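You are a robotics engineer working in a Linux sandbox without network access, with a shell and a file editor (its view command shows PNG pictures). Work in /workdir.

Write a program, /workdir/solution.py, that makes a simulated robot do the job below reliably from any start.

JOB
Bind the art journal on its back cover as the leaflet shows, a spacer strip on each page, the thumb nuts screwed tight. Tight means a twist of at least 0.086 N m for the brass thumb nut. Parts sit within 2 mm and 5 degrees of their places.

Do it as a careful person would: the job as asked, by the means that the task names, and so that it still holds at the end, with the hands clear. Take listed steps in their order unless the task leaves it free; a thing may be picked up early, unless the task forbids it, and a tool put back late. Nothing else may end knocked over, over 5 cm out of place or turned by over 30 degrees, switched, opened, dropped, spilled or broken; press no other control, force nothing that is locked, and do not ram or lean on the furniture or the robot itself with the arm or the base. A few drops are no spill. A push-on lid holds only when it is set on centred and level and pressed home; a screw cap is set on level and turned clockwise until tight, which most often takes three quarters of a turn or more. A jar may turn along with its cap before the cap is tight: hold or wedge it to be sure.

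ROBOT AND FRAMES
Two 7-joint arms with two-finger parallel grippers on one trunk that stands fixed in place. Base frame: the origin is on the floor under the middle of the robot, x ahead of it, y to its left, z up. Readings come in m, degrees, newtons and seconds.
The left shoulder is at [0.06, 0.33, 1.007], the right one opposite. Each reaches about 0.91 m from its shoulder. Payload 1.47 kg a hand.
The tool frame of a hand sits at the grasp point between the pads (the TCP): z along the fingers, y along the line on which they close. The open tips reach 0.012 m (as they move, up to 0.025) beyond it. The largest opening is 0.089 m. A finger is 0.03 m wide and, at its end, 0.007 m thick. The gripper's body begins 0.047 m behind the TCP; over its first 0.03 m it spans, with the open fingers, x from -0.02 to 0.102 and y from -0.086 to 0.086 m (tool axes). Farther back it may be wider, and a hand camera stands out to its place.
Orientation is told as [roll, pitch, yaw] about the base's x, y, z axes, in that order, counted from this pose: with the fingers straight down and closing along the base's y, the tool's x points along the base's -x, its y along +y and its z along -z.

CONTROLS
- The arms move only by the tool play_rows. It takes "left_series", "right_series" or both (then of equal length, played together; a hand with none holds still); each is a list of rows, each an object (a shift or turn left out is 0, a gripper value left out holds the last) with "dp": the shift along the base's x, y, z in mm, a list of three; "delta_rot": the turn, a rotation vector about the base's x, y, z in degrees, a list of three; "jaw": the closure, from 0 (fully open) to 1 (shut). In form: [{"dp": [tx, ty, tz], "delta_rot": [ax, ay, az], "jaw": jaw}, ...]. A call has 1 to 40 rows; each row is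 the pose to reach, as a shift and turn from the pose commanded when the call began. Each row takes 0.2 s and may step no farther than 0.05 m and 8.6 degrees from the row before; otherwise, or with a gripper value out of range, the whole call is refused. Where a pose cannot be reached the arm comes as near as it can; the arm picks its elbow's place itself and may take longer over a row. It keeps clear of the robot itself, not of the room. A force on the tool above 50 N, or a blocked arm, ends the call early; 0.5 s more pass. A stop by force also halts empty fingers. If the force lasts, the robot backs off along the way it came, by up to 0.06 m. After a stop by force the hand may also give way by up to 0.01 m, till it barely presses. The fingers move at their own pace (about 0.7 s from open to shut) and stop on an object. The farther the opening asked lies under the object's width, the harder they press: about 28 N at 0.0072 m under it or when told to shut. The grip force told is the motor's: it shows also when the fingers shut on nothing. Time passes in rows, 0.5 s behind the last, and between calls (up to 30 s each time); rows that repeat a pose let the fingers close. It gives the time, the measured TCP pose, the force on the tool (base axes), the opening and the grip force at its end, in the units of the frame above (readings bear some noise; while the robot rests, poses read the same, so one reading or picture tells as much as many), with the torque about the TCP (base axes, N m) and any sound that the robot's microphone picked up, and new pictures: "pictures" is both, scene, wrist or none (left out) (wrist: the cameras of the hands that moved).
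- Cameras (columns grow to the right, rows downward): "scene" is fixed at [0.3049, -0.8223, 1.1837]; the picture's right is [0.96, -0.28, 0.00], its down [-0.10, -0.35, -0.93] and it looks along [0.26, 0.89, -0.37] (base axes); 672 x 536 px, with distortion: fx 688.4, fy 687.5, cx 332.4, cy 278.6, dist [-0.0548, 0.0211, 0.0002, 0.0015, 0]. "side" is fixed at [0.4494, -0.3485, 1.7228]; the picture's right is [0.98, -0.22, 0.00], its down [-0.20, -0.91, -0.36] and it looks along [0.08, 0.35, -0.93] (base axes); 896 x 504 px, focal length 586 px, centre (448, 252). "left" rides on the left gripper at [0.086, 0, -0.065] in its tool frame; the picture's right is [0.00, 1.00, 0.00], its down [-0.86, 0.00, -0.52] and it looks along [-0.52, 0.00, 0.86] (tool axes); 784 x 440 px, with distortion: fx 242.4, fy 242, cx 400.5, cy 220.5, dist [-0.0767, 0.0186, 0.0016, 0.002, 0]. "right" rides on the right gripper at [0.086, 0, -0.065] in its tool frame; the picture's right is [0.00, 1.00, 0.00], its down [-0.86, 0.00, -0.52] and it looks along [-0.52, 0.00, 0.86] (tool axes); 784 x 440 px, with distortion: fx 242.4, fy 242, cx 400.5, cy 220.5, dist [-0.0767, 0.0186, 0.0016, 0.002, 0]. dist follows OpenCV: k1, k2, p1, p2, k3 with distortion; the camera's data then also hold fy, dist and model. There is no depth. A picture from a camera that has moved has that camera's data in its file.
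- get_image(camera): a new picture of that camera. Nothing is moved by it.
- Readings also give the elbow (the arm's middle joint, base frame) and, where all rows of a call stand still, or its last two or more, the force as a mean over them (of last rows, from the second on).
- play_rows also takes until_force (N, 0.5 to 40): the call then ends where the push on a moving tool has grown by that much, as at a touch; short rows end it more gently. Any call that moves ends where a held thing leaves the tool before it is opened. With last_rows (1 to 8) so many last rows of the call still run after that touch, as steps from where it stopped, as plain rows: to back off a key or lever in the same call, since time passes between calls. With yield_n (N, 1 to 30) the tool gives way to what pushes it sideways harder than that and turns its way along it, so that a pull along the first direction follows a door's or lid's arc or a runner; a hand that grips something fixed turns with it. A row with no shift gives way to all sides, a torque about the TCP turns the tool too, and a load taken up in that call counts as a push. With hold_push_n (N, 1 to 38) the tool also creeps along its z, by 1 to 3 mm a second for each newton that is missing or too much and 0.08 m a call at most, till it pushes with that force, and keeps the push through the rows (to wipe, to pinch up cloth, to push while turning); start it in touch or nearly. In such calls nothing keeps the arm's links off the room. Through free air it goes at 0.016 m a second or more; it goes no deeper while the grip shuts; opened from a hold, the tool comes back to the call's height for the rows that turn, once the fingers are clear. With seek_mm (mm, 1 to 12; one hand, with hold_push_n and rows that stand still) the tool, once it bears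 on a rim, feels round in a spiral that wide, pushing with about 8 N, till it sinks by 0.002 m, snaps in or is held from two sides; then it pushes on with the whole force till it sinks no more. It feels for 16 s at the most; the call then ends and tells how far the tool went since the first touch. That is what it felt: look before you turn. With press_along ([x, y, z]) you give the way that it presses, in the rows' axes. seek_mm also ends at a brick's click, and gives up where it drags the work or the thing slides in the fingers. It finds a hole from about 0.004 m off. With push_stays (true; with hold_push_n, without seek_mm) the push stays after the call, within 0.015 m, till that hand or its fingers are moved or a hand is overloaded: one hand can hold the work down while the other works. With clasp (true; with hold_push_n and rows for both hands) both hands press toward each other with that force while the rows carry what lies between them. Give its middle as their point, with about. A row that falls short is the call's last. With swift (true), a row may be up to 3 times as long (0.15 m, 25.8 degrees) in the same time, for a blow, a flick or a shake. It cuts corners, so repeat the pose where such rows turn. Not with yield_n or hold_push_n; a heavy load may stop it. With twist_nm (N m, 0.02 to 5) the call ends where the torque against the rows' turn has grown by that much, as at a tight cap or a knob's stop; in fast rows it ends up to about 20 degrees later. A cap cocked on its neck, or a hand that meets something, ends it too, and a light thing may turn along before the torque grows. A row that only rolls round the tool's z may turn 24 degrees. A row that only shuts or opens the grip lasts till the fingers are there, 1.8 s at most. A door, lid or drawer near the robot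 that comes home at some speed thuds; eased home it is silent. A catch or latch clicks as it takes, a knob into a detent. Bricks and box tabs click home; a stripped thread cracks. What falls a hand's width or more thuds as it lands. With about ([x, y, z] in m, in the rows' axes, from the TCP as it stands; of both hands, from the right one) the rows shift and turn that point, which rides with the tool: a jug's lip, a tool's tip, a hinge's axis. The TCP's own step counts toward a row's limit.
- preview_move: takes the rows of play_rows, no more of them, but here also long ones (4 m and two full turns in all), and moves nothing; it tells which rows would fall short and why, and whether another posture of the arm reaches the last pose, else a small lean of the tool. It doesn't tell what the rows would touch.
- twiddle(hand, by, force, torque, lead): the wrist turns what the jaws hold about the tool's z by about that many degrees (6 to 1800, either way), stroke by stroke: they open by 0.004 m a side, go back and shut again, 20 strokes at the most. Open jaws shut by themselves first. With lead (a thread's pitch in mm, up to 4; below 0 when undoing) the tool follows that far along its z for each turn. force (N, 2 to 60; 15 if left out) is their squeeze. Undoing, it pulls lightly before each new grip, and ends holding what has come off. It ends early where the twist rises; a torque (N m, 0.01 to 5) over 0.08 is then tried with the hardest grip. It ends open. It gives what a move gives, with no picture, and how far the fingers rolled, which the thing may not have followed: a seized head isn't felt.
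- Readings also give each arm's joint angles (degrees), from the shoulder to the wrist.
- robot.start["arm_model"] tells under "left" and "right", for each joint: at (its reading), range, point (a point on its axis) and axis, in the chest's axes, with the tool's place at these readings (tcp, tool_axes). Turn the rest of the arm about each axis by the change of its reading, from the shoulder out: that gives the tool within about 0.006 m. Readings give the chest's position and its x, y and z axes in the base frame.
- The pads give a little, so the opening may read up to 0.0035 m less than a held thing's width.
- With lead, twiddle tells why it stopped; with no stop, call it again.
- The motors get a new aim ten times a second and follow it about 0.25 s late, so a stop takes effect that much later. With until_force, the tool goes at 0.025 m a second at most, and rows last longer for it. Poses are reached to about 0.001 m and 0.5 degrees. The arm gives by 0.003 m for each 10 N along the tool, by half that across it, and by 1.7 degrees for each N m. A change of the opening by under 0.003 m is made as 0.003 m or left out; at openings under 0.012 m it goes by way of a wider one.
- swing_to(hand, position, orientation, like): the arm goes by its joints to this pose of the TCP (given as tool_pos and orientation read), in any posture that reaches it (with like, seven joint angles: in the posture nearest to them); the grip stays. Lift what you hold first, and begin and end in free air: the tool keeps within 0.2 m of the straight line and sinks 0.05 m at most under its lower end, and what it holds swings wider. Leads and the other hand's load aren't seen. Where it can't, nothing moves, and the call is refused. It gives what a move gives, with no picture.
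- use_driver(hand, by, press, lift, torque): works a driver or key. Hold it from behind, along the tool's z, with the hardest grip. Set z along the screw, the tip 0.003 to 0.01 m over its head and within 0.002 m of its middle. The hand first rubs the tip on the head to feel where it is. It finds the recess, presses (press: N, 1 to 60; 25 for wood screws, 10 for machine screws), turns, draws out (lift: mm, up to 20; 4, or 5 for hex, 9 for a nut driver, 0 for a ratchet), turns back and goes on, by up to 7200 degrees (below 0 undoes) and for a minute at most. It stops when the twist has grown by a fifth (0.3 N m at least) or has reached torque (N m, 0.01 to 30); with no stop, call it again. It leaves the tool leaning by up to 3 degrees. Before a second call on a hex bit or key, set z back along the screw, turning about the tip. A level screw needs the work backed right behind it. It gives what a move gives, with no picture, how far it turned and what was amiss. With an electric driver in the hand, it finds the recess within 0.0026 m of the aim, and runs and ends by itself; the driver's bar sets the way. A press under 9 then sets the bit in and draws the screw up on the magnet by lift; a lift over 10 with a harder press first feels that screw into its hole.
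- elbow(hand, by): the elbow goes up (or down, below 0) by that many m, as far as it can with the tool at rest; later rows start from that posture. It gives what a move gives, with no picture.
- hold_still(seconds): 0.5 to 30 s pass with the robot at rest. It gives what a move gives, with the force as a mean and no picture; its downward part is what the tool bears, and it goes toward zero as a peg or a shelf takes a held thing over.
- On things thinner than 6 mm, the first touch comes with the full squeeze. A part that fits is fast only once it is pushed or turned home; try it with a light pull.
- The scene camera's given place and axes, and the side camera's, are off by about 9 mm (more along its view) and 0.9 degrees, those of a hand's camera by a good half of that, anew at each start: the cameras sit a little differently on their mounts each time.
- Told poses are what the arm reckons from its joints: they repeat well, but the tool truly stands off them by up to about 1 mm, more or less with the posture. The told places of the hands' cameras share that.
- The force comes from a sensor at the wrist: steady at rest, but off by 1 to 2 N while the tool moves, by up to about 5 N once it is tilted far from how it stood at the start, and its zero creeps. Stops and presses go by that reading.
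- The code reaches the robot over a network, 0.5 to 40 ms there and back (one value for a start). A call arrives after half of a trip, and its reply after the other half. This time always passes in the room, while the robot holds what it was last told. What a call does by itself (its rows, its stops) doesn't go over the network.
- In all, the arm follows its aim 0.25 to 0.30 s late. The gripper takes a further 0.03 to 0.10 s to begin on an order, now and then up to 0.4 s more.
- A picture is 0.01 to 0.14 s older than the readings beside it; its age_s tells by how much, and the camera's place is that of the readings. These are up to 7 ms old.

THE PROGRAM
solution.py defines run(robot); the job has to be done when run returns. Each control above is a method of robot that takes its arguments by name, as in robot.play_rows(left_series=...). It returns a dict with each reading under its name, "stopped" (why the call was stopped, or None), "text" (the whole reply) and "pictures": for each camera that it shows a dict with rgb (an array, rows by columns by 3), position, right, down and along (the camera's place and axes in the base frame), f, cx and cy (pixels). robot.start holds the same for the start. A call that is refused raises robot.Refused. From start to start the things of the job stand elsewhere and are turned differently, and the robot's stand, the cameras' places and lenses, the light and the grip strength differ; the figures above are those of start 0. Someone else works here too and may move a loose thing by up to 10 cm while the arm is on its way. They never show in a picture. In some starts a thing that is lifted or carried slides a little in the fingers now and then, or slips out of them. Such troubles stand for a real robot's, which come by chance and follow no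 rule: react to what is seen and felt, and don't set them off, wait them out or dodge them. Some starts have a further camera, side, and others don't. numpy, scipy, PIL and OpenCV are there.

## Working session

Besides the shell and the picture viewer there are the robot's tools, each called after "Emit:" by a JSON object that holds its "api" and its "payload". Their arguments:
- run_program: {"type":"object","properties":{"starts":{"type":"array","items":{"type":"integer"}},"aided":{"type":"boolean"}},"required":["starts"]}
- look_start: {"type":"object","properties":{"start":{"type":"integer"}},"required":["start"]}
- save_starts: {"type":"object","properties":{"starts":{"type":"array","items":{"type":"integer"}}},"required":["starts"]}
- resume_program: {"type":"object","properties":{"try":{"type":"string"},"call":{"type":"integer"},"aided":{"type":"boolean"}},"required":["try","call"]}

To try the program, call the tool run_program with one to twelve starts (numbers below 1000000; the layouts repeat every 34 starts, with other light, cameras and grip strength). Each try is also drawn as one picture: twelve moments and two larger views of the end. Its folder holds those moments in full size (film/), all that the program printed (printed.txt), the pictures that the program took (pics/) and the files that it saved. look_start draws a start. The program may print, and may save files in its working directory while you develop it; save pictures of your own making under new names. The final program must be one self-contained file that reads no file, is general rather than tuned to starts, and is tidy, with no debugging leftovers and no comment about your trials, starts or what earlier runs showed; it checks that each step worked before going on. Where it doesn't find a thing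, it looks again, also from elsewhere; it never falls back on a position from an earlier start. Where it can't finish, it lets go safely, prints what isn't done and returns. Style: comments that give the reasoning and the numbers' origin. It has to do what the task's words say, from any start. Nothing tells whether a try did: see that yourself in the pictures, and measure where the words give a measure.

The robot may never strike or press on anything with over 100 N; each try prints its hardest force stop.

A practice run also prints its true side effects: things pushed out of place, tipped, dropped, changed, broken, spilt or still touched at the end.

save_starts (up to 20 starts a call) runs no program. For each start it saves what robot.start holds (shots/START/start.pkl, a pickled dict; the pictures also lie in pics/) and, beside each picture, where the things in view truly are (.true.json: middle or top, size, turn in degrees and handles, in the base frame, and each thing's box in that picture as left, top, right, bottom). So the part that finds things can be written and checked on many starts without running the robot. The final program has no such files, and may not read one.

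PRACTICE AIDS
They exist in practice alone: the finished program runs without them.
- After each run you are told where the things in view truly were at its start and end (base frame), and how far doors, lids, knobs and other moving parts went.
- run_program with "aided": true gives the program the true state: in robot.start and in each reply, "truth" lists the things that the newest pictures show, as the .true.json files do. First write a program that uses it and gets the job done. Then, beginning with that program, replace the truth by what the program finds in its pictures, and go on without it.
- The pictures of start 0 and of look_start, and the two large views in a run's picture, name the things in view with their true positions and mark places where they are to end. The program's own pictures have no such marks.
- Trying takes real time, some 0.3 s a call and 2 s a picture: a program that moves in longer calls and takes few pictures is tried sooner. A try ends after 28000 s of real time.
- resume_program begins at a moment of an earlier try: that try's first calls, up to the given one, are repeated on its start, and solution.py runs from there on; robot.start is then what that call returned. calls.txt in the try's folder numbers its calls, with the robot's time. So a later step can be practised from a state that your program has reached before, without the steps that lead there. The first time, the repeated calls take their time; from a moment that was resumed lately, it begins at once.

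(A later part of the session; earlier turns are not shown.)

Emit:
{"api": "run_program", "payload": {"starts": [0,5,11,17,19,23,29,31,8,22], "aided": true}}

```text
start 0: the program ran to its end; ended at 19 s after 24 calls; force stops 0; side effects: none; picture: runs/008_start0/film.png
truly, at the start (base frame, m): blue page middle [0.542, 0.211, 0.76], turned -90.0 degrees; spacer strip middle [0.528, 0.051, 0.758], turned -90.0 degrees; yellow page middle [0.626, -0.261, 0.76], turned -90.0 degrees; spacer strip middle [0.528, -0.101, 0.758], turned -90.0 degrees; green page middle [0.71, 0.211, 0.76], turned -90.0 degrees; spacer strip middle [0.572, 0.051, 0.758], turned -90.0 degrees; pink page middle [0.626, 0.211, 0.76], turned -90.0 degrees; spacer strip middle [0.572, -0.101, 0.758], turned -90.0 degrees; front cover middle [0.71, -0.261, 0.758], turned -90.0 degrees; cream washer middle [0.542, -0.23, 0.758], turned -90.0 degrees; cream washer middle [0.542, -0.29, 0.758], turned -90.0 degrees; brass thumb nut middle [0.717, -0.012, 0.755], turned -136.0 degrees; brass thumb nut middle [0.572, -0.326, 0.755], turned 106.0 degrees; binding board middle [0.626, -0.025, 0.75], turned -90.0 degrees; back cover middle [0.648, -0.025, 0.776], turned -90.0 degrees; letter y block middle [0.591, -0.403, 0.762], turned -90.0 degrees
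truly, at the end (base frame, m): blue page middle [0.542, 0.211, 0.76], turned -90.0 degrees; spacer strip middle [0.528, 0.051, 0.758], turned -90.0 degrees; yellow page middle [0.626, -0.261, 0.76], turned -90.0 degrees; spacer strip middle [0.528, -0.101, 0.758], turned -90.0 degrees; green page middle [0.71, 0.211, 0.76], turned -90.0 degrees; spacer strip middle [0.572, 0.051, 0.758], turned -90.0 degrees; pink page middle [0.626, 0.211, 0.76], turned -90.0 degrees; spacer strip middle [0.572, -0.101, 0.758], turned -90.0 degrees; front cover middle [0.71, -0.261, 0.758], turned -90.0 degrees; cream washer middle [0.542, -0.23, 0.758], turned -90.0 degrees; cream washer middle [0.542, -0.29, 0.758], turned -90.0 degrees; brass thumb nut middle [0.717, -0.012, 0.755], turned -136.0 degrees; brass thumb nut middle [0.572, -0.326, 0.755], turned 106.0 degrees; letter y block middle [0.591, -0.403, 0.762], turned -90.0 degrees; letter e block middle [0.646, -0.403, 0.762], turned -90.0 degrees; back cover middle [0.648, -0.025, 0.776], turned -90.0 degrees
left 3.3 [-0.   0.  -0.3] [35.7, 10.7, -14.4, 113.8, -2.5, 44.7, -96.6]
right 3.3 [-0.   0.1  0. ] [76.8, 16.0, -63.6, 117.2, 15.7, 45.0, -114.7]
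left 5.7 [-0.2 -0.2 -0.1] [25.6, 24.9, -11.3, 100.9, 6.0, 54.8, -123.1]
right 5.7 [-0.3 -0.5 -0.3] [51.4, 31.2, -47.7, 102.7, 26.7, 58.2, -141.8]
left 8.5 [-0.1 -0.1  0. ] [37.3, 25.1, -18.4, 101.5, 9.3, 54.9, -74.9]
right 8.5 [ 0.5 -0.2  0.5] [64.1, 34.0, -56.5, 104.4, 32.9, 59.6, -95.3]
left 11.2 [ 0.2 -0.3  0. ] [24.1, 21.8, -18.2, 111.1, 32.4, 50.6, -74.4]
right 11.2 [-0.2 -0.1 -0.1] [49.2, 32.1, -54.8, 109.6, 50.9, 63.0, -90.8]
left 14.5 [-0.  -0.   0.5] [55.9, 16.0, -38.8, 124.6, 9.2, 25.8, 12.1]
right 14.5 [-0.2 -0.2  0.1] [84.0, 37.4, -75.8, 123.7, 54.9, 38.7, -24.9]
left 18.6 [ 0.3 -0.2  0.5] [59.0, 30.3, -49.5, 104.7, 27.2, 57.6, 88.4]
right 18.6 [-0.4 -0.3 -0.3] [72.8, 54.2, -80.5, 104.9, 56.3, 73.8, 65.9]

start 5: the program ran to its end; ended at 26 s after 24 calls; force stops 0; side effects: none; picture: runs/008_start5/film.png
truly, at the start (base frame, m): blue page middle [0.592, 0.111, 0.76], turned -90.0 degrees; spacer strip middle [0.578, -0.049, 0.758], turned -90.0 degrees; yellow page middle [0.676, -0.361, 0.76], turned -90.0 degrees; spacer strip middle [0.578, -0.201, 0.758], turned -90.0 degrees; green page middle [0.76, 0.111, 0.76], turned -90.0 degrees; spacer strip middle [0.622, -0.049, 0.758], turned -90.0 degrees; pink page middle [0.676, 0.111, 0.76], turned -90.0 degrees; spacer strip middle [0.622, -0.201, 0.758], turned -90.0 degrees; front cover middle [0.76, -0.361, 0.758], turned -90.0 degrees; cream washer middle [0.592, -0.33, 0.758], turned -90.0 degrees; cream washer middle [0.592, -0.39, 0.758], turned -90.0 degrees; brass thumb nut middle [0.547, -0.154, 0.746], turned -91.0 degrees; brass thumb nut middle [0.769, -0.147, 0.755], turned -82.0 degrees; letter y block middle [0.641, -0.503, 0.762], turned -90.0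 degrees; letter k block middle [0.641, -0.551, 0.762], turned -90.0 degrees; letter e block middle [0.696, -0.503, 0.762], turned -90.0 degrees
truly, at the end (base frame, m): blue page middle [0.592, 0.111, 0.76], turned -90.0 degrees; spacer strip middle [0.578, -0.049, 0.758], turned -90.0 degrees; yellow page middle [0.676, -0.361, 0.76], turned -90.0 degrees; spacer strip middle [0.578, -0.201, 0.758], turned -90.0 degrees; green page middle [0.76, 0.111, 0.76], turned -90.0 degrees; spacer strip middle [0.622, -0.049, 0.758], turned -90.0 degrees; pink page middle [0.676, 0.111, 0.76], turned -90.0 degrees; spacer strip middle [0.622, -0.201, 0.758], turned -90.0 degrees; front cover middle [0.76, -0.361, 0.758], turned -90.0 degrees; cream washer middle [0.592, -0.33, 0.758], turned -90.0 degrees; cream washer middle [0.592, -0.39, 0.758], turned -90.0 degrees; brass thumb nut middle [0.547, -0.154, 0.746], turned -91.0 degrees; brass thumb nut middle [0.769, -0.147, 0.755], turned -82.0 degrees; letter y block middle [0.641, -0.503, 0.762], turned -90.0 degrees; letter e block middle [0.696, -0.503, 0.762], turned -90.0 degrees; back cover middle [0.698, -0.125, 0.776], turned -90.0 degrees
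left 9.0 [-0.3  0.1  0.2] [40.3, 27.5, -13.8, 90.1, 0.9, 52.5, -92.1]
right 9.0 [-0.2  0.3 -0.2] [-58.2, 36.0, 75.1, 107.8, -45.4, 57.1, -85.7]
left 12.0 [-0.2 -0.2  0.1] [28.4, 41.1, -7.8, 74.6, 5.9, 64.7, -115.2]
right 12.0 [-0.4 -0.1  0.5] [-45.4, 50.1, 64.7, 89.5, -47.1, 71.4, -107.6]
left 14.8 [ 0.1 -0.2 -0.2] [39.2, 43.0, -17.2, 73.0, 12.8, 65.9, -68.8]
right 14.8 [ 0.2 -0.8  0.7] [-40.9, 43.5, 60.4, 95.0, -40.6, 66.4, -59.9]
left 18.2 [-0.  -0.2  0.1] [28.6, 33.4, -15.2, 93.6, 32.5, 53.1, -63.3]
right 18.2 [-0.1 -0.7  0.2] [-55.4, 47.6, 60.1, 96.8, -25.9, 58.9, -50.8]
left 21.4 [-0.2 -0.2 -0.3] [60.4, 33.1, -39.6, 103.0, 20.5, 35.6, 13.1]
right 21.4 [ 0.1 -0.2 -0.3] [-41.4, 23.1, 43.5, 117.5, -30.1, 30.2, 21.5]
left 25.5 [ 0.2 -0.6 -0.1] [56.5, 47.7, -49.0, 79.2, 36.6, 69.7, 94.4]
right 25.5 [ 0.2 -0.2 -0.3] [-21.8, 28.7, 26.5, 97.9, -14.9, 57.0, 100.1]

start 11: the program ran to its end; ended at 21 s after 24 calls; force stops 0; side effects: none; picture: runs/008_start11/film.png
truly, at the start (base frame, m): blue page middle [0.642, 0.261, 0.76], turned -90.0 degrees; spacer strip middle [0.628, 0.101, 0.758], turned -90.0 degrees; yellow page middle [0.726, -0.211, 0.76], turned -90.0 degrees; spacer strip middle [0.628, -0.051, 0.758], turned -90.0 degrees; green page middle [0.81, 0.261, 0.76], turned -90.0 degrees; spacer strip middle [0.672, 0.101, 0.758], turned -90.0 degrees; pink page middle [0.726, 0.261, 0.76], turned -90.0 degrees; spacer strip middle [0.672, -0.051, 0.758], turned -90.0 degrees; front cover middle [0.81, -0.211, 0.758], turned -90.0 degrees; cream washer middle [0.642, -0.18, 0.758], turned -90.0 degrees; cream washer middle [0.642, -0.24, 0.758], turned -90.0 degrees; brass thumb nut middle [0.627, -0.147, 0.755], turned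 -18.0 degrees; brass thumb nut middle [0.704, 0.146, 0.755], turned -48.0 degrees; binding board middle [0.726, 0.025, 0.75], turned -90.0 degrees; letter y block middle [0.691, -0.353, 0.762], turned -90.0 degrees; back cover middle [0.748, 0.025, 0.776], turned -90.0 degrees
truly, at the end (base frame, m): blue page middle [0.642, 0.261, 0.76], turned -90.0 degrees; spacer strip middle [0.628, 0.101, 0.758], turned -90.0 degrees; yellow page middle [0.726, -0.211, 0.76], turned -90.0 degrees; spacer strip middle [0.628, -0.051, 0.758], turned -90.0 degrees; green page middle [0.81, 0.261, 0.76], turned -90.0 degrees; spacer strip middle [0.672, 0.101, 0.758], turned -90.0 degrees; pink page middle [0.726, 0.261, 0.76], turned -90.0 degrees; spacer strip middle [0.672, -0.051, 0.758], turned -90.0 degrees; front cover middle [0.81, -0.211, 0.758], turned -90.0 degrees; cream washer middle [0.642, -0.18, 0.758], turned -90.0 degrees; cream washer middle [0.642, -0.24, 0.758], turned -90.0 degrees; brass thumb nut middle [0.627, -0.147, 0.755], turned -18.0 degrees; brass thumb nut middle [0.704, 0.146, 0.755], turned -48.0 degrees; letter y block middle [0.691, -0.353, 0.762], turned -90.0 degrees; letter e block middle [0.746, -0.353, 0.762], turned -90.0 degrees; back cover middle [0.748, 0.025, 0.776], turned -90.0 degrees
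left 4.1 [ 0.4 -0.6  1.1] [28.8, 26.3, -17.8, 92.6, 6.6, 50.8, -110.4]
right 4.1 [-0.5  0.7  0.6] [33.7, 29.0, -18.7, 88.9, 6.4, 51.9, -105.3]
left 6.5 [-0.3 -0.4  0.8] [18.7, 43.0, -14.3, 72.2, 10.6, 65.9, -131.2]
right 6.5 [-0.8  0.7  0.7] [22.4, 45.6, -14.2, 67.8, 10.7, 67.8, -126.7]
left 10.2 [ 0.  -0.1  0.9] [28.0, 41.7, -20.7, 75.7, 14.9, 65.1, -84.1]
right 10.2 [ 0.  -0.  -0.3] [32.2, 45.7, -22.4, 69.5, 17.1, 68.0, -80.5]
left 13.8 [ 0.2 -0.7 -0.2] [16.0, 40.1, -20.3, 83.0, 35.0, 63.6, -77.2]
right 13.8 [-0.1 -0.1 -0.2] [20.3, 40.4, -20.2, 82.6, 35.5, 62.2, -72.9]
left 17.2 [ 0.8 -1.  -0.2] [46.0, 34.0, -40.9, 102.3, 30.5, 35.9, -9.0]
right 17.2 [ 0.1 -0.3 -0.1] [50.6, 36.5, -42.0, 99.4, 30.3, 37.4, -3.7]
left 21.4 [-0.1 -0.7 -0.4] [43.1, 50.2, -52.0, 77.2, 39.5, 71.6, 78.8]
right 21.4 [-0.6 -0.5 -0.3] [46.1, 52.0, -52.1, 74.0, 40.6, 72.7, 83.6]

start 17: the program ran to its end; ended at 19 s after 24 calls; force stops 0; side effects: none; picture: runs/008_start17/film.png
truly, at the start (base frame, m): blue page middle [0.592, 0.161, 0.76], turned -90.0 degrees; spacer strip middle [0.578, 0.001, 0.758], turned -90.0 degrees; yellow page middle [0.676, -0.311, 0.76], turned -90.0 degrees; spacer strip middle [0.578, -0.151, 0.758], turned -90.0 degrees; green page middle [0.76, 0.161, 0.76], turned -90.0 degrees; spacer strip middle [0.622, 0.001, 0.758], turned -90.0 degrees; pink page middle [0.676, 0.161, 0.76], turned -90.0 degrees; spacer strip middle [0.622, -0.151, 0.758], turned -90.0 degrees; front cover middle [0.76, -0.311, 0.758], turned -90.0 degrees; cream washer middle [0.592, -0.28, 0.758], turned -90.0 degrees; cream washer middle [0.592, -0.34, 0.758], turned -90.0 degrees; brass thumb nut middle [0.672, -0.163, 0.755], turned -124.0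 degrees; brass thumb nut middle [0.838, -0.35, 0.746], turned 172.0 degrees; letter y block middle [0.641, -0.453, 0.762], turned -90.0 degrees
truly, at the end (base frame, m): blue page middle [0.592, 0.161, 0.76], turned -90.0 degrees; spacer strip middle [0.578, 0.001, 0.758], turned -90.0 degrees; yellow page middle [0.676, -0.311, 0.76], turned -90.0 degrees; spacer strip middle [0.578, -0.151, 0.758], turned -90.0 degrees; green page middle [0.76, 0.161, 0.76], turned -90.0 degrees; spacer strip middle [0.622, 0.001, 0.758], turned -90.0 degrees; pink page middle [0.676, 0.161, 0.76], turned -90.0 degrees; spacer strip middle [0.622, -0.151, 0.758], turned -90.0 degrees; front cover middle [0.76, -0.311, 0.758], turned -90.0 degrees; cream washer middle [0.592, -0.28, 0.758], turned -90.0 degrees; cream washer middle [0.592, -0.34, 0.758], turned -90.0 degrees; brass thumb nut middle [0.672, -0.163, 0.755], turned -124.0 degrees; brass thumb nut middle [0.838, -0.35, 0.746], turned 172.0 degrees; letter y block middle [0.641, -0.453, 0.762], turned -90.0 degrees; letter e block middle [0.696, -0.453, 0.762], turned -90.0 degrees; back cover middle [0.698, -0.075, 0.776], turned -90.0 degrees
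left 3.5 [-0.4 -0.  -0.4] [26.6, 22.4, -2.1, 97.1, -5.4, 49.5, -92.4]
right 3.5 [-0.6  0.1 -0.4] [130.8, -32.8, -110.0, 106.6, -41.8, 55.7, -83.1]
left 5.8 [-0.1 -0.  -0.4] [17.7, 36.7, 1.7, 81.6, -1.2, 61.6, -115.2]
right 5.8 [-0.7 -0.1 -0.3] [140.4, -48.9, -117.4, 89.4, -45.1, 70.0, -104.0]
left 8.6 [ 0.1 -0.1  0. ] [27.3, 36.9, -4.8, 81.4, 3.3, 61.8, -68.2]
right 8.6 [-0.1  0.1  0.2] [146.8, -42.5, -123.0, 93.6, -38.5, 65.6, -56.6]
left 11.4 [ 0.1 -0.  -0.5] [15.7, 30.6, -5.0, 97.0, 26.1, 51.7, -64.5]
right 11.4 [-0.1 -0.1  0. ] [130.0, -45.6, -121.6, 98.5, -23.5, 56.2, -47.6]
left 14.6 [-0.  -0.3  0.2] [46.4, 25.8, -27.5, 108.8, 8.6, 31.6, 16.4]
right 14.6 [-0.1  0.1  0.6] [148.9, -21.8, -141.7, 117.0, -29.7, 30.2, 26.9]
left 18.6 [-0.  -0.2 -0.2] [49.4, 39.8, -40.0, 86.5, 27.1, 63.8, 93.7]
right 18.6 [-0.2 -0.2  0. ] [152.5, -32.8, -139.9, 97.0, -24.0, 59.1, 110.4]

start 19: the program ran to its end; ended at 21 s after 24 calls; force stops 0; side effects: none; picture: runs/008_start19/film.png
truly, at the start (base frame, m): blue page middle [0.592, 0.161, 0.76], turned -90.0 degrees; spacer strip middle [0.578, 0.001, 0.758], turned -90.0 degrees; yellow page middle [0.676, -0.311, 0.76], turned -90.0 degrees; spacer strip middle [0.578, -0.151, 0.758], turned -90.0 degrees; green page middle [0.76, 0.161, 0.76], turned -90.0 degrees; spacer strip middle [0.622, 0.001, 0.758], turned -90.0 degrees; pink page middle [0.676, 0.161, 0.76], turned -90.0 degrees; spacer strip middle [0.622, -0.151, 0.758], turned -90.0 degrees; front cover middle [0.76, -0.311, 0.758], turned -90.0 degrees; cream washer middle [0.592, -0.28, 0.758], turned -90.0 degrees; cream washer middle [0.592, -0.34, 0.758], turned -90.0 degrees; brass thumb nut middle [0.756, -0.005,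 0.755], turned 96.0 degrees; brass thumb nut middle [0.764, -0.058, 0.755], turned 30.0 degrees; letter y block middle [0.641, -0.453, 0.762], turned -90.0 degrees; binding board middle [0.676, -0.075, 0.75], turned -90.0 degrees; back cover middle [0.698, -0.075, 0.776], turned -90.0 degrees
truly, at the end (base frame, m): blue page middle [0.592, 0.161, 0.76], turned -90.0 degrees; spacer strip middle [0.578, 0.001, 0.758], turned -90.0 degrees; yellow page middle [0.676, -0.311, 0.76], turned -90.0 degrees; spacer strip middle [0.578, -0.151, 0.758], turned -90.0 degrees; green page middle [0.76, 0.161, 0.76], turned -90.0 degrees; spacer strip middle [0.622, 0.001, 0.758], turned -90.0 degrees; pink page middle [0.676, 0.161, 0.76], turned -90.0 degrees; spacer strip middle [0.622, -0.151, 0.758], turned -90.0 degrees; front cover middle [0.76, -0.311, 0.758], turned -90.0 degrees; cream washer middle [0.592, -0.28, 0.758], turned -90.0 degrees; cream washer middle [0.592, -0.34, 0.758], turned -90.0 degrees; brass thumb nut middle [0.756, -0.005, 0.755], turned 96.0 degrees; brass thumb nut middle [0.764, -0.058, 0.755], turned 30.0 degrees; letter y block middle [0.641, -0.453, 0.762], turned -90.0 degrees; letter e block middle [0.696, -0.453, 0.762], turned -90.0 degrees; back cover middle [0.698, -0.075, 0.776], turned -90.0 degrees
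left 4.1 [-0.9  0.5 -0.3] [37.2, 22.9, -14.5, 97.2, 1.0, 49.6, -96.2]
right 4.1 [-0.3  0.1 -0.5] [136.9, -25.7, -119.6, 107.7, -32.6, 50.9, -88.6]
left 7.1 [-0.3  0.6 -0.5] [25.5, 37.1, -9.1, 81.4, 6.4, 62.0, -119.8]
right 7.1 [0.5 0.  1. ] [144.5, -43.9, -124.9, 89.8, -38.4, 66.5, -107.2]
left 10.7 [-0.1 -0.1 -0.2] [36.4, 38.1, -17.5, 80.9, 12.2, 63.0, -72.9]
right 10.7 [ 0.2  0.2 -0.2] [152.4, -37.8, -131.8, 94.2, -31.1, 62.4, -60.6]
left 13.4 [ 0.5 -0.1  0.2] [24.6, 31.5, -15.8, 96.4, 32.5, 54.0, -68.4]
right 13.4 [ 0.4 -0.6 -0.1] [135.9, -40.0, -130.3, 98.9, -14.0, 54.2, -53.7]
left 16.7 [ 0.3 -0.  -0.3] [56.9, 29.0, -39.3, 108.7, 20.4, 32.4, 8.1]
right 16.7 [-0.  -0.4  0.2] [150.3, -21.4, -143.3, 117.3, -27.7, 29.4, 25.3]
left 20.9 [-0.1  0.3 -0.4] [55.9, 44.2, -50.4, 86.2, 35.8, 66.7, 89.0]
right 20.9 [-0.3 -0.6  0.1] [153.1, -32.4, -140.9, 97.1, -23.0, 58.7, 110.0]

start 23: the program ran to its end; ended at 21 s after 24 calls; force stops 0; side effects: none; picture: runs/008_start23/film.png
truly, at the start (base frame, m): blue page middle [0.642, 0.111, 0.76], turned -90.0 degrees; spacer strip middle [0.628, -0.049, 0.758], turned -90.0 degrees; yellow page middle [0.726, -0.361, 0.76], turned -90.0 degrees; spacer strip middle [0.628, -0.201, 0.758], turned -90.0 degrees; green page middle [0.81, 0.111, 0.76], turned -90.0 degrees; spacer strip middle [0.672, -0.049, 0.758], turned -90.0 degrees; pink page middle [0.726, 0.111, 0.76], turned -90.0 degrees; spacer strip middle [0.672, -0.201, 0.758], turned -90.0 degrees; front cover middle [0.81, -0.361, 0.758], turned -90.0 degrees; cream washer middle [0.642, -0.33, 0.758], turned -90.0 degrees; cream washer middle [0.642, -0.39, 0.758], turned -90.0 degrees; brass thumb nut middle [0.744, -0.249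, 0.755], turned 169.0 degrees; brass thumb nut middle [0.706, 0.017, 0.755], turned -150.0 degrees
truly, at the end (base frame, m): blue page middle [0.642, 0.111, 0.76], turned -90.0 degrees; spacer strip middle [0.628, -0.049, 0.758], turned -90.0 degrees; yellow page middle [0.726, -0.361, 0.76], turned -90.0 degrees; spacer strip middle [0.628, -0.201, 0.758], turned -90.0 degrees; green page middle [0.81, 0.111, 0.76], turned -90.0 degrees; spacer strip middle [0.672, -0.049, 0.758], turned -90.0 degrees; pink page middle [0.726, 0.111, 0.76], turned -90.0 degrees; spacer strip middle [0.672, -0.201, 0.758], turned -90.0 degrees; front cover middle [0.81, -0.361, 0.758], turned -90.0 degrees; cream washer middle [0.642, -0.33, 0.758], turned -90.0 degrees; cream washer middle [0.642, -0.39, 0.758], turned -90.0 degrees; brass thumb nut middle [0.744, -0.249, 0.755], turned 169.0 degrees; brass thumb nut middle [0.706, 0.017, 0.755], turned -150.0 degrees; letter y block middle [0.691, -0.503, 0.762], turned -90.0 degrees; letter e block middle [0.746, -0.503, 0.762], turned -90.0 degrees; back cover middle [0.748, -0.125, 0.776], turned -90.0 degrees
left 4.6 [-0.6 -0.3  0.9] [47.0, 39.8, -29.2, 74.6, 15.1, 59.1, -101.1]
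right 4.6 [-0.2  0.5  0.8] [141.7, -32.3, -127.3, 96.4, -33.6, 54.2, -94.9]
left 6.9 [-0.2 -0.1  0.8] [31.0, 55.9, -20.6, 50.9, 17.8, 75.4, -120.4]
right 6.9 [-0.3  0.2  1. ] [149.9, -51.0, -130.8, 73.3, -38.0, 72.3, -115.7]
left 10.6 [-0.1 -0.4 -0.1] [37.3, 57.8, -25.6, 48.8, 22.2, 77.1, -72.4]
right 10.6 [ 0.   0.7 -0.1] [155.8, -44.1, -137.9, 80.7, -30.4, 66.7, -68.3]
left 13.3 [ 0.  -0.2  0.2] [32.2, 45.2, -26.0, 76.8, 40.8, 62.8, -66.0]
right 13.3 [ 0.2  0.1 -0.6] [142.0, -47.8, -137.0, 81.6, -14.1, 62.1, -58.6]
left 16.7 [-0.4 -0.4  0.5] [60.8, 46.2, -48.8, 88.8, 36.9, 44.5, 3.2]
right 16.7 [0.  1.1 0.2] [148.3, -30.2, -144.1, 105.2, -29.6, 34.4, 19.9]
left 20.9 [-0.4 -0.2  0.4] [48.8, 60.0, -54.1, 59.5, 45.3, 79.4, 93.6]
right 20.9 [0.  0.  0.2] [152.2, -42.7, -140.1, 81.7, -28.4, 65.8, 106.3]

start 29: the program ran to its end; ended at 19 s after 24 calls; force stops 0; side effects: none; picture: runs/008_start29/film.png
truly, at the start (base frame, m): blue page middle [0.592, 0.211, 0.76], turned -90.0 degrees; spacer strip middle [0.578, 0.051, 0.758], turned -90.0 degrees; yellow page middle [0.676, -0.261, 0.76], turned -90.0 degrees; spacer strip middle [0.578, -0.101, 0.758], turned -90.0 degrees; green page middle [0.76, 0.211, 0.76], turned -90.0 degrees; spacer strip middle [0.622, 0.051, 0.758], turned -90.0 degrees; pink page middle [0.676, 0.211, 0.76], turned -90.0 degrees; spacer strip middle [0.622, -0.101, 0.758], turned -90.0 degrees; front cover middle [0.76, -0.261, 0.758], turned -90.0 degrees; cream washer middle [0.592, -0.23, 0.758], turned -90.0 degrees; cream washer middle [0.592, -0.29, 0.758], turned -90.0 degrees; brass thumb nut middle [0.829, 0.259, 0.746], turned 87.0 degrees; brass thumb nut middle [0.762, -0.019, 0.755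], turned -14.0 degrees; binding board middle [0.676, -0.025, 0.75], turned -90.0 degrees; back cover middle [0.698, -0.025, 0.776], turned -90.0 degrees
truly, at the end (base frame, m): blue page middle [0.592, 0.211, 0.76], turned -90.0 degrees; spacer strip middle [0.578, 0.051, 0.758], turned -90.0 degrees; yellow page middle [0.676, -0.261, 0.76], turned -90.0 degrees; spacer strip middle [0.578, -0.101, 0.758], turned -90.0 degrees; green page middle [0.76, 0.211, 0.76], turned -90.0 degrees; spacer strip middle [0.622, 0.051, 0.758], turned -90.0 degrees; pink page middle [0.676, 0.211, 0.76], turned -90.0 degrees; spacer strip middle [0.622, -0.101, 0.758], turned -90.0 degrees; front cover middle [0.76, -0.261, 0.758], turned -90.0 degrees; cream washer middle [0.592, -0.23, 0.758], turned -90.0 degrees; cream washer middle [0.592, -0.29, 0.758], turned -90.0 degrees; brass thumb nut middle [0.829, 0.259, 0.746], turned 87.0 degrees; brass thumb nut middle [0.762, -0.019, 0.755], turned -14.0 degrees; letter y block middle [0.641, -0.403, 0.762], turned -90.0 degrees; letter e block middle [0.696, -0.403, 0.762], turned -90.0 degrees; back cover middle [0.698, -0.025, 0.776], turned -90.0 degrees
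left 3.5 [-0.4  0.2  0.3] [34.5, 19.4, -16.2, 102.4, 1.8, 47.6, -101.4]
right 3.5 [-0.5  0.   0.3] [43.5, 18.3, -31.2, 106.3, 9.0, 46.4, -111.1]
left 5.8 [-0.1 -0.  -0.1] [23.2, 34.3, -11.3, 86.2, 7.4, 60.3, -125.0]
right 5.8 [-0.1 -0.3 -0.1] [30.6, 34.3, -26.4, 89.5, 16.8, 60.1, -135.0]
left 8.6 [ 0.2  0.  -0.1] [34.8, 34.4, -19.7, 87.5, 12.6, 60.2, -78.1]
right 8.6 [0.4 0.2 0.4] [42.2, 34.6, -34.4, 91.7, 21.7, 60.3, -88.1]
left 11.4 [-0.1 -0.1  0.1] [21.7, 30.4, -18.1, 98.2, 33.4, 55.5, -73.8]
right 11.4 [0.4 0.1 0.2] [29.2, 33.3, -33.8, 97.7, 41.7, 61.2, -83.1]
left 14.7 [-0.2 -0.1  0.5] [53.8, 26.1, -40.1, 112.7, 20.7, 30.9, 2.8]
right 14.7 [-0.3  0.3  0.5] [61.2, 29.8, -53.6, 114.5, 36.4, 33.3, -13.4]
left 18.7 [-0.4 -0.3  0.4] [55.0, 42.4, -53.3, 90.8, 36.8, 65.6, 83.2]
right 18.7 [-0.2  0.3  0.3] [58.0, 47.6, -64.5, 93.3, 45.6, 69.0, 73.3]

start 31: the program ran to its end; ended at 19 s after 24 calls; force stops 0; side effects: none; picture: runs/008_start31/film.png
truly, at the start (base frame, m): blue page middle [0.542, 0.111, 0.76], turned -90.0 degrees; spacer strip middle [0.528, -0.049, 0.758], turned -90.0 degrees; yellow page middle [0.626, -0.361, 0.76], turned -90.0 degrees; spacer strip middle [0.528, -0.201, 0.758], turned -90.0 degrees; green page middle [0.71, 0.111, 0.76], turned -90.0 degrees; spacer strip middle [0.572, -0.049, 0.758], turned -90.0 degrees; pink page middle [0.626, 0.111, 0.76], turned -90.0 degrees; spacer strip middle [0.572, -0.201, 0.758], turned -90.0 degrees; front cover middle [0.71, -0.361, 0.758], turned -90.0 degrees; cream washer middle [0.542, -0.33, 0.758], turned -90.0 degrees; cream washer middle [0.542, -0.39, 0.758], turned -90.0 degrees; brass thumb nut middle [0.828, 0.143, 0.746], turned -113.0 degrees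; brass thumb nut middle [0.68, -0.25, 0.755], turned 66.0 degrees; binding board middle [0.626, -0.125, 0.75], turned -90.0 degrees; back cover middle [0.648, -0.125, 0.776], turned -90.0 degrees; letter y block middle [0.591, -0.503, 0.762], turned -90.0 degrees
truly, at the end (base frame, m): blue page middle [0.542, 0.111, 0.76], turned -90.0 degrees; spacer strip middle [0.528, -0.049, 0.758], turned -90.0 degrees; yellow page middle [0.626, -0.361, 0.76], turned -90.0 degrees; spacer strip middle [0.528, -0.201, 0.758], turned -90.0 degrees; green page middle [0.71, 0.111, 0.76], turned -90.0 degrees; spacer strip middle [0.572, -0.049, 0.758], turned -90.0 degrees; pink page middle [0.626, 0.111, 0.76], turned -90.0 degrees; spacer strip middle [0.572, -0.201, 0.758], turned -90.0 degrees; front cover middle [0.71, -0.361, 0.758], turned -90.0 degrees; cream washer middle [0.542, -0.33, 0.758], turned -90.0 degrees; cream washer middle [0.542, -0.39, 0.758], turned -90.0 degrees; brass thumb nut middle [0.828, 0.143, 0.746], turned -113.0 degrees; brass thumb nut middle [0.68, -0.25, 0.755], turned 66.0 degrees; letter y block middle [0.591, -0.503, 0.762], turned -90.0 degrees; letter e block middle [0.646, -0.503, 0.762], turned -90.0 degrees; back cover middle [0.648, -0.125, 0.776], turned -90.0 degrees
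left 3.4 [0.3 0.3 0. ] [30.8, 18.7, 0.9, 102.1, -8.9, 49.3, -83.3]
right 3.4 [-0.4 -0.3  0.6] [75.9, 12.6, -73.2, 121.9, 16.2, 43.4, -126.2]
left 5.7 [-0.3  0.1  0.2] [21.5, 30.8, 4.4, 91.1, -2.6, 57.8, -108.5]
right 5.7 [-0.5 -0.3  0. ] [45.6, 30.8, -52.2, 105.8, 28.5, 57.4, -153.4]
left 8.6 [ 0.3  0.1 -0.2] [31.4, 32.4, -1.8, 88.6, 1.1, 59.2, -60.6]
right 8.6 [-0.3 -0.4  0.1] [60.0, 32.8, -62.0, 109.5, 34.0, 58.5, -107.4]
left 11.5 [-0.  -0.1  0. ] [18.2, 24.1, -0.2, 107.3, 24.5, 45.6, -58.8]
right 11.5 [-0.2 -0.2  0.6] [39.2, 35.0, -57.4, 107.1, 50.8, 68.5, -100.7]
left 14.8 [-0.2 -0.   0.3] [51.7, 20.7, -25.3, 115.1, 0.3, 30.0, 28.9]
right 14.8 [-0.  -0.4  0.7] [75.4, 38.2, -79.2, 125.5, 60.4, 41.7, -40.1]
left 18.9 [0.3 0.1 0. ] [54.0, 32.0, -34.5, 95.7, 20.6, 58.4, 102.7]
right 18.9 [-0.   0.   0.2] [64.6, 55.7, -83.1, 107.3, 57.8, 74.6, 53.8]

start 8: the program ran to its end; ended at 19 s after 24 calls; force stops 0; side effects: none; picture: runs/008_start8/film.png
truly, at the start (base frame, m): blue page middle [0.592, 0.261, 0.76], turned -90.0 degrees; spacer strip middle [0.578, 0.101, 0.758], turned -90.0 degrees; yellow page middle [0.676, -0.211, 0.76], turned -90.0 degrees; spacer strip middle [0.578, -0.051, 0.758], turned -90.0 degrees; green page middle [0.76, 0.261, 0.76], turned -90.0 degrees; spacer strip middle [0.622, 0.101, 0.758], turned -90.0 degrees; pink page middle [0.676, 0.261, 0.76], turned -90.0 degrees; spacer strip middle [0.622, -0.051, 0.758], turned -90.0 degrees; front cover middle [0.76, -0.211, 0.758], turned -90.0 degrees; cream washer middle [0.592, -0.18, 0.758], turned -90.0 degrees; cream washer middle [0.592, -0.24, 0.758], turned -90.0 degrees; brass thumb nut middle [0.545, -0.091, 0.746], turned 12.0 degrees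; brass thumb nut middle [0.59, -0.281, 0.755], turned 168.0 degrees; letter y block middle [0.641, -0.353, 0.762], turned -90.0 degrees; letter k block middle [0.641, -0.401, 0.762], turned -90.0 degrees; binding board middle [0.676, 0.025, 0.75], turned -90.0 degrees
truly, at the end (base frame, m): blue page middle [0.592, 0.261, 0.76], turned -90.0 degrees; spacer strip middle [0.578, 0.101, 0.758], turned -90.0 degrees; yellow page middle [0.676, -0.211, 0.76], turned -90.0 degrees; spacer strip middle [0.578, -0.051, 0.758], turned -90.0 degrees; green page middle [0.76, 0.261, 0.76], turned -90.0 degrees; spacer strip middle [0.622, 0.101, 0.758], turned -90.0 degrees; pink page middle [0.676, 0.261, 0.76], turned -90.0 degrees; spacer strip middle [0.622, -0.051, 0.758], turned -90.0 degrees; front cover middle [0.76, -0.211, 0.758], turned -90.0 degrees; cream washer middle [0.592, -0.18, 0.758], turned -90.0 degrees; cream washer middle [0.592, -0.24, 0.758], turned -90.0 degrees; brass thumb nut middle [0.545, -0.091, 0.746], turned 12.0 degrees; brass thumb nut middle [0.59, -0.281, 0.755], turned 168.0 degrees; letter y block middle [0.641, -0.353, 0.762], turned -90.0 degrees; letter e block middle [0.696, -0.353, 0.762], turned -90.0 degrees; back cover middle [0.698, 0.025, 0.776], turned -90.0 degrees
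left 3.3 [-0.1  0.1  0. ] [31.0, 16.8, -17.3, 106.2, 2.4, 46.2, -106.7]
right 3.3 [-0.3 -0.3 -0.1] [67.4, 29.9, -55.9, 101.4, 26.9, 51.4, -117.4]
left 5.7 [-0.3 -0.  -0.1] [20.6, 32.2, -13.3, 89.9, 8.0, 58.8, -129.9]
right 5.7 [ 0.   0.  -0.1] [47.1, 42.8, -45.2, 84.8, 32.0, 65.9, -138.8]
left 8.7 [-0.   0.2  0. ] [32.2, 31.6, -21.3, 92.2, 12.8, 58.5, -83.1]
right 8.7 [-0.5  0.1  0.2] [57.2, 45.2, -52.7, 86.2, 37.7, 67.4, -92.0]
left 11.5 [ 0.2 -0.2  0.5] [18.6, 30.2, -20.2, 98.5, 33.5, 57.4, -78.5]
right 11.5 [-0.1  0.1  0.5] [46.3, 40.9, -51.3, 96.1, 54.7, 67.1, -84.9]
left 15.0 [-0.2  0.2  0.6] [50.1, 24.0, -40.9, 115.7, 23.2, 29.6, -4.6]
right 15.0 [-0.   0.2  0.5] [76.2, 46.7, -70.4, 109.1, 56.9, 45.8, -18.8]
left 19.1 [-0.6 -0.3  0.3] [52.0, 40.3, -53.7, 94.2, 35.5, 63.9, 78.5]
right 19.1 [-0.3 -0.4 -0.1] [64.3, 58.7, -74.8, 88.4, 57.3, 78.0, 73.7]

start 22: the program ran to its end; ended at 19 s after 24 calls; force stops 0; side effects: none; picture: runs/008_start22/film.png
truly, at the start (base frame, m): blue page middle [0.542, 0.311, 0.76], turned -90.0 degrees; spacer strip middle [0.528, 0.151, 0.758], turned -90.0 degrees; yellow page middle [0.626, -0.161, 0.76], turned -90.0 degrees; spacer strip middle [0.528, -0.001, 0.758], turned -90.0 degrees; green page middle [0.71, 0.311, 0.76], turned -90.0 degrees; spacer strip middle [0.572, 0.151, 0.758], turned -90.0 degrees; pink page middle [0.626, 0.311, 0.76], turned -90.0 degrees; spacer strip middle [0.572, -0.001, 0.758], turned -90.0 degrees; front cover middle [0.71, -0.161, 0.758], turned -90.0 degrees; cream washer middle [0.542, -0.13, 0.758], turned -90.0 degrees; cream washer middle [0.542, -0.19, 0.758], turned -90.0 degrees; brass thumb nut middle [0.611, 0.184, 0.755], turned -21.0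 degrees; brass thumb nut middle [0.723, -0.01, 0.755], turned -10.0 degrees; letter y block middle [0.591, -0.303, 0.762], turned -90.0 degrees; back cover middle [0.648, 0.075, 0.776], turned -90.0 degrees; binding board middle [0.626, 0.075, 0.75], turned -90.0 degrees
truly, at the end (base frame, m): blue page middle [0.542, 0.311, 0.76], turned -90.0 degrees; spacer strip middle [0.528, 0.151, 0.758], turned -90.0 degrees; yellow page middle [0.626, -0.161, 0.76], turned -90.0 degrees; spacer strip middle [0.528, -0.001, 0.758], turned -90.0 degrees; green page middle [0.71, 0.311, 0.76], turned -90.0 degrees; spacer strip middle [0.572, 0.151, 0.758], turned -90.0 degrees; pink page middle [0.626, 0.311, 0.76], turned -90.0 degrees; spacer strip middle [0.572, -0.001, 0.758], turned -90.0 degrees; front cover middle [0.71, -0.161, 0.758], turned -90.0 degrees; cream washer middle [0.542, -0.13, 0.758], turned -90.0 degrees; cream washer middle [0.542, -0.19, 0.758], turned -90.0 degrees; brass thumb nut middle [0.611, 0.184, 0.755], turned -21.0 degrees; brass thumb nut middle [0.723, -0.01, 0.755], turned -10.0 degrees; letter y block middle [0.591, -0.303, 0.762], turned -90.0 degrees; letter e block middle [0.646, -0.303, 0.762], turned -90.0 degrees; back cover middle [0.648, 0.075, 0.776], turned -90.0 degrees
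left 3.3 [-0.   0.6 -0.4] [39.0, 6.0, -28.6, 120.7, 1.0, 42.3, -110.0]
right 3.3 [ 0.1  0.3 -0.4] [21.7, 14.4, 5.8, 108.3, -9.6, 47.2, -86.9]
left 5.6 [-0.5  0.2  0. ] [28.1, 23.1, -25.1, 105.7, 11.9, 53.9, -137.4]
right 5.6 [0.3 0.  0.4] [13.8, 27.6, 7.9, 96.4, -4.1, 56.3, -112.0]
left 8.6 [0.1 0.5 0.1] [40.1, 22.0, -32.0, 108.8, 14.5, 53.2, -88.8]
right 8.6 [-0.  -0.4  0.4] [23.8, 27.6, 2.2, 96.1, -0.9, 56.3, -63.8]
left 11.3 [-0.5  0.2 -0.1] [26.5, 24.0, -33.6, 110.5, 37.6, 57.3, -88.2]
right 11.3 [-0.1 -0.4  0.2] [10.2, 21.8, 3.0, 110.6, 23.1, 45.7, -63.0]
left 14.6 [0.1 0.  0.2] [59.0, 15.3, -52.4, 128.9, 22.1, 25.1, -9.4]
right 14.6 [ 0.3 -0.1  0.3] [38.8, 16.1, -16.7, 120.3, -5.3, 27.6, 27.7]
left 18.9 [-0.4  0.4 -0.2] [61.3, 34.7, -64.2, 109.1, 36.3, 59.8, 71.4]
right 18.9 [ 0.1  0.5 -0.4] [46.1, 26.8, -28.7, 101.3, 15.0, 55.6, 101.4]
```

```bash
cd /workdir; ls runs; cat runs/*_start23/printed.txt
```

```text
003_start0
004_start0
005_start0
006_start0
007_start0
008_start0
008_start11
008_start17
008_start19
008_start22
008_start23
008_start29
008_start31
008_start5
008_start8
left 4.6 [-0.6 -0.3  0.9] [47.0, 39.8, -29.2, 74.6, 15.1, 59.1, -101.1]
right 4.6 [-0.2  0.5  0.8] [141.7, -32.3, -127.3, 96.4, -33.6, 54.2, -94.9]
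left 6.9 [-0.2 -0.1  0.8] [31.0, 55.9, -20.6, 50.9, 17.8, 75.4, -120.4]
right 6.9 [-0.3  0.2  1. ] [149.9, -51.0, -130.8, 73.3, -38.0, 72.3, -115.7]
left 10.6 [-0.1 -0.4 -0.1] [37.3, 57.8, -25.6, 48.8, 22.2, 77.1, -72.4]
right 10.6 [ 0.   0.7 -0.1] [155.8, -44.1, -137.9, 80.7, -30.4, 66.7, -68.3]
left 13.3 [ 0.  -0.2  0.2] [32.2, 45.2, -26.0, 76.8, 40.8, 62.8, -66.0]
right 13.3 [ 0.2  0.1 -0.6] [142.0, -47.8, -137.0, 81.6, -14.1, 62.1, -58.6]
left 16.7 [-0.4 -0.4  0.5] [60.8, 46.2, -48.8, 88.8, 36.9, 44.5, 3.2]
right 16.7 [0.  1.1 0.2] [148.3, -30.2, -144.1, 105.2, -29.6, 34.4, 19.9]
left 20.9 [-0.4 -0.2  0.4] [48.8, 60.0, -54.1, 59.5, 45.3, 79.4, 93.6]
right 20.9 [0.  0.  0.2] [152.2, -42.7, -140.1, 81.7, -28.4, 65.8, 106.3]
```

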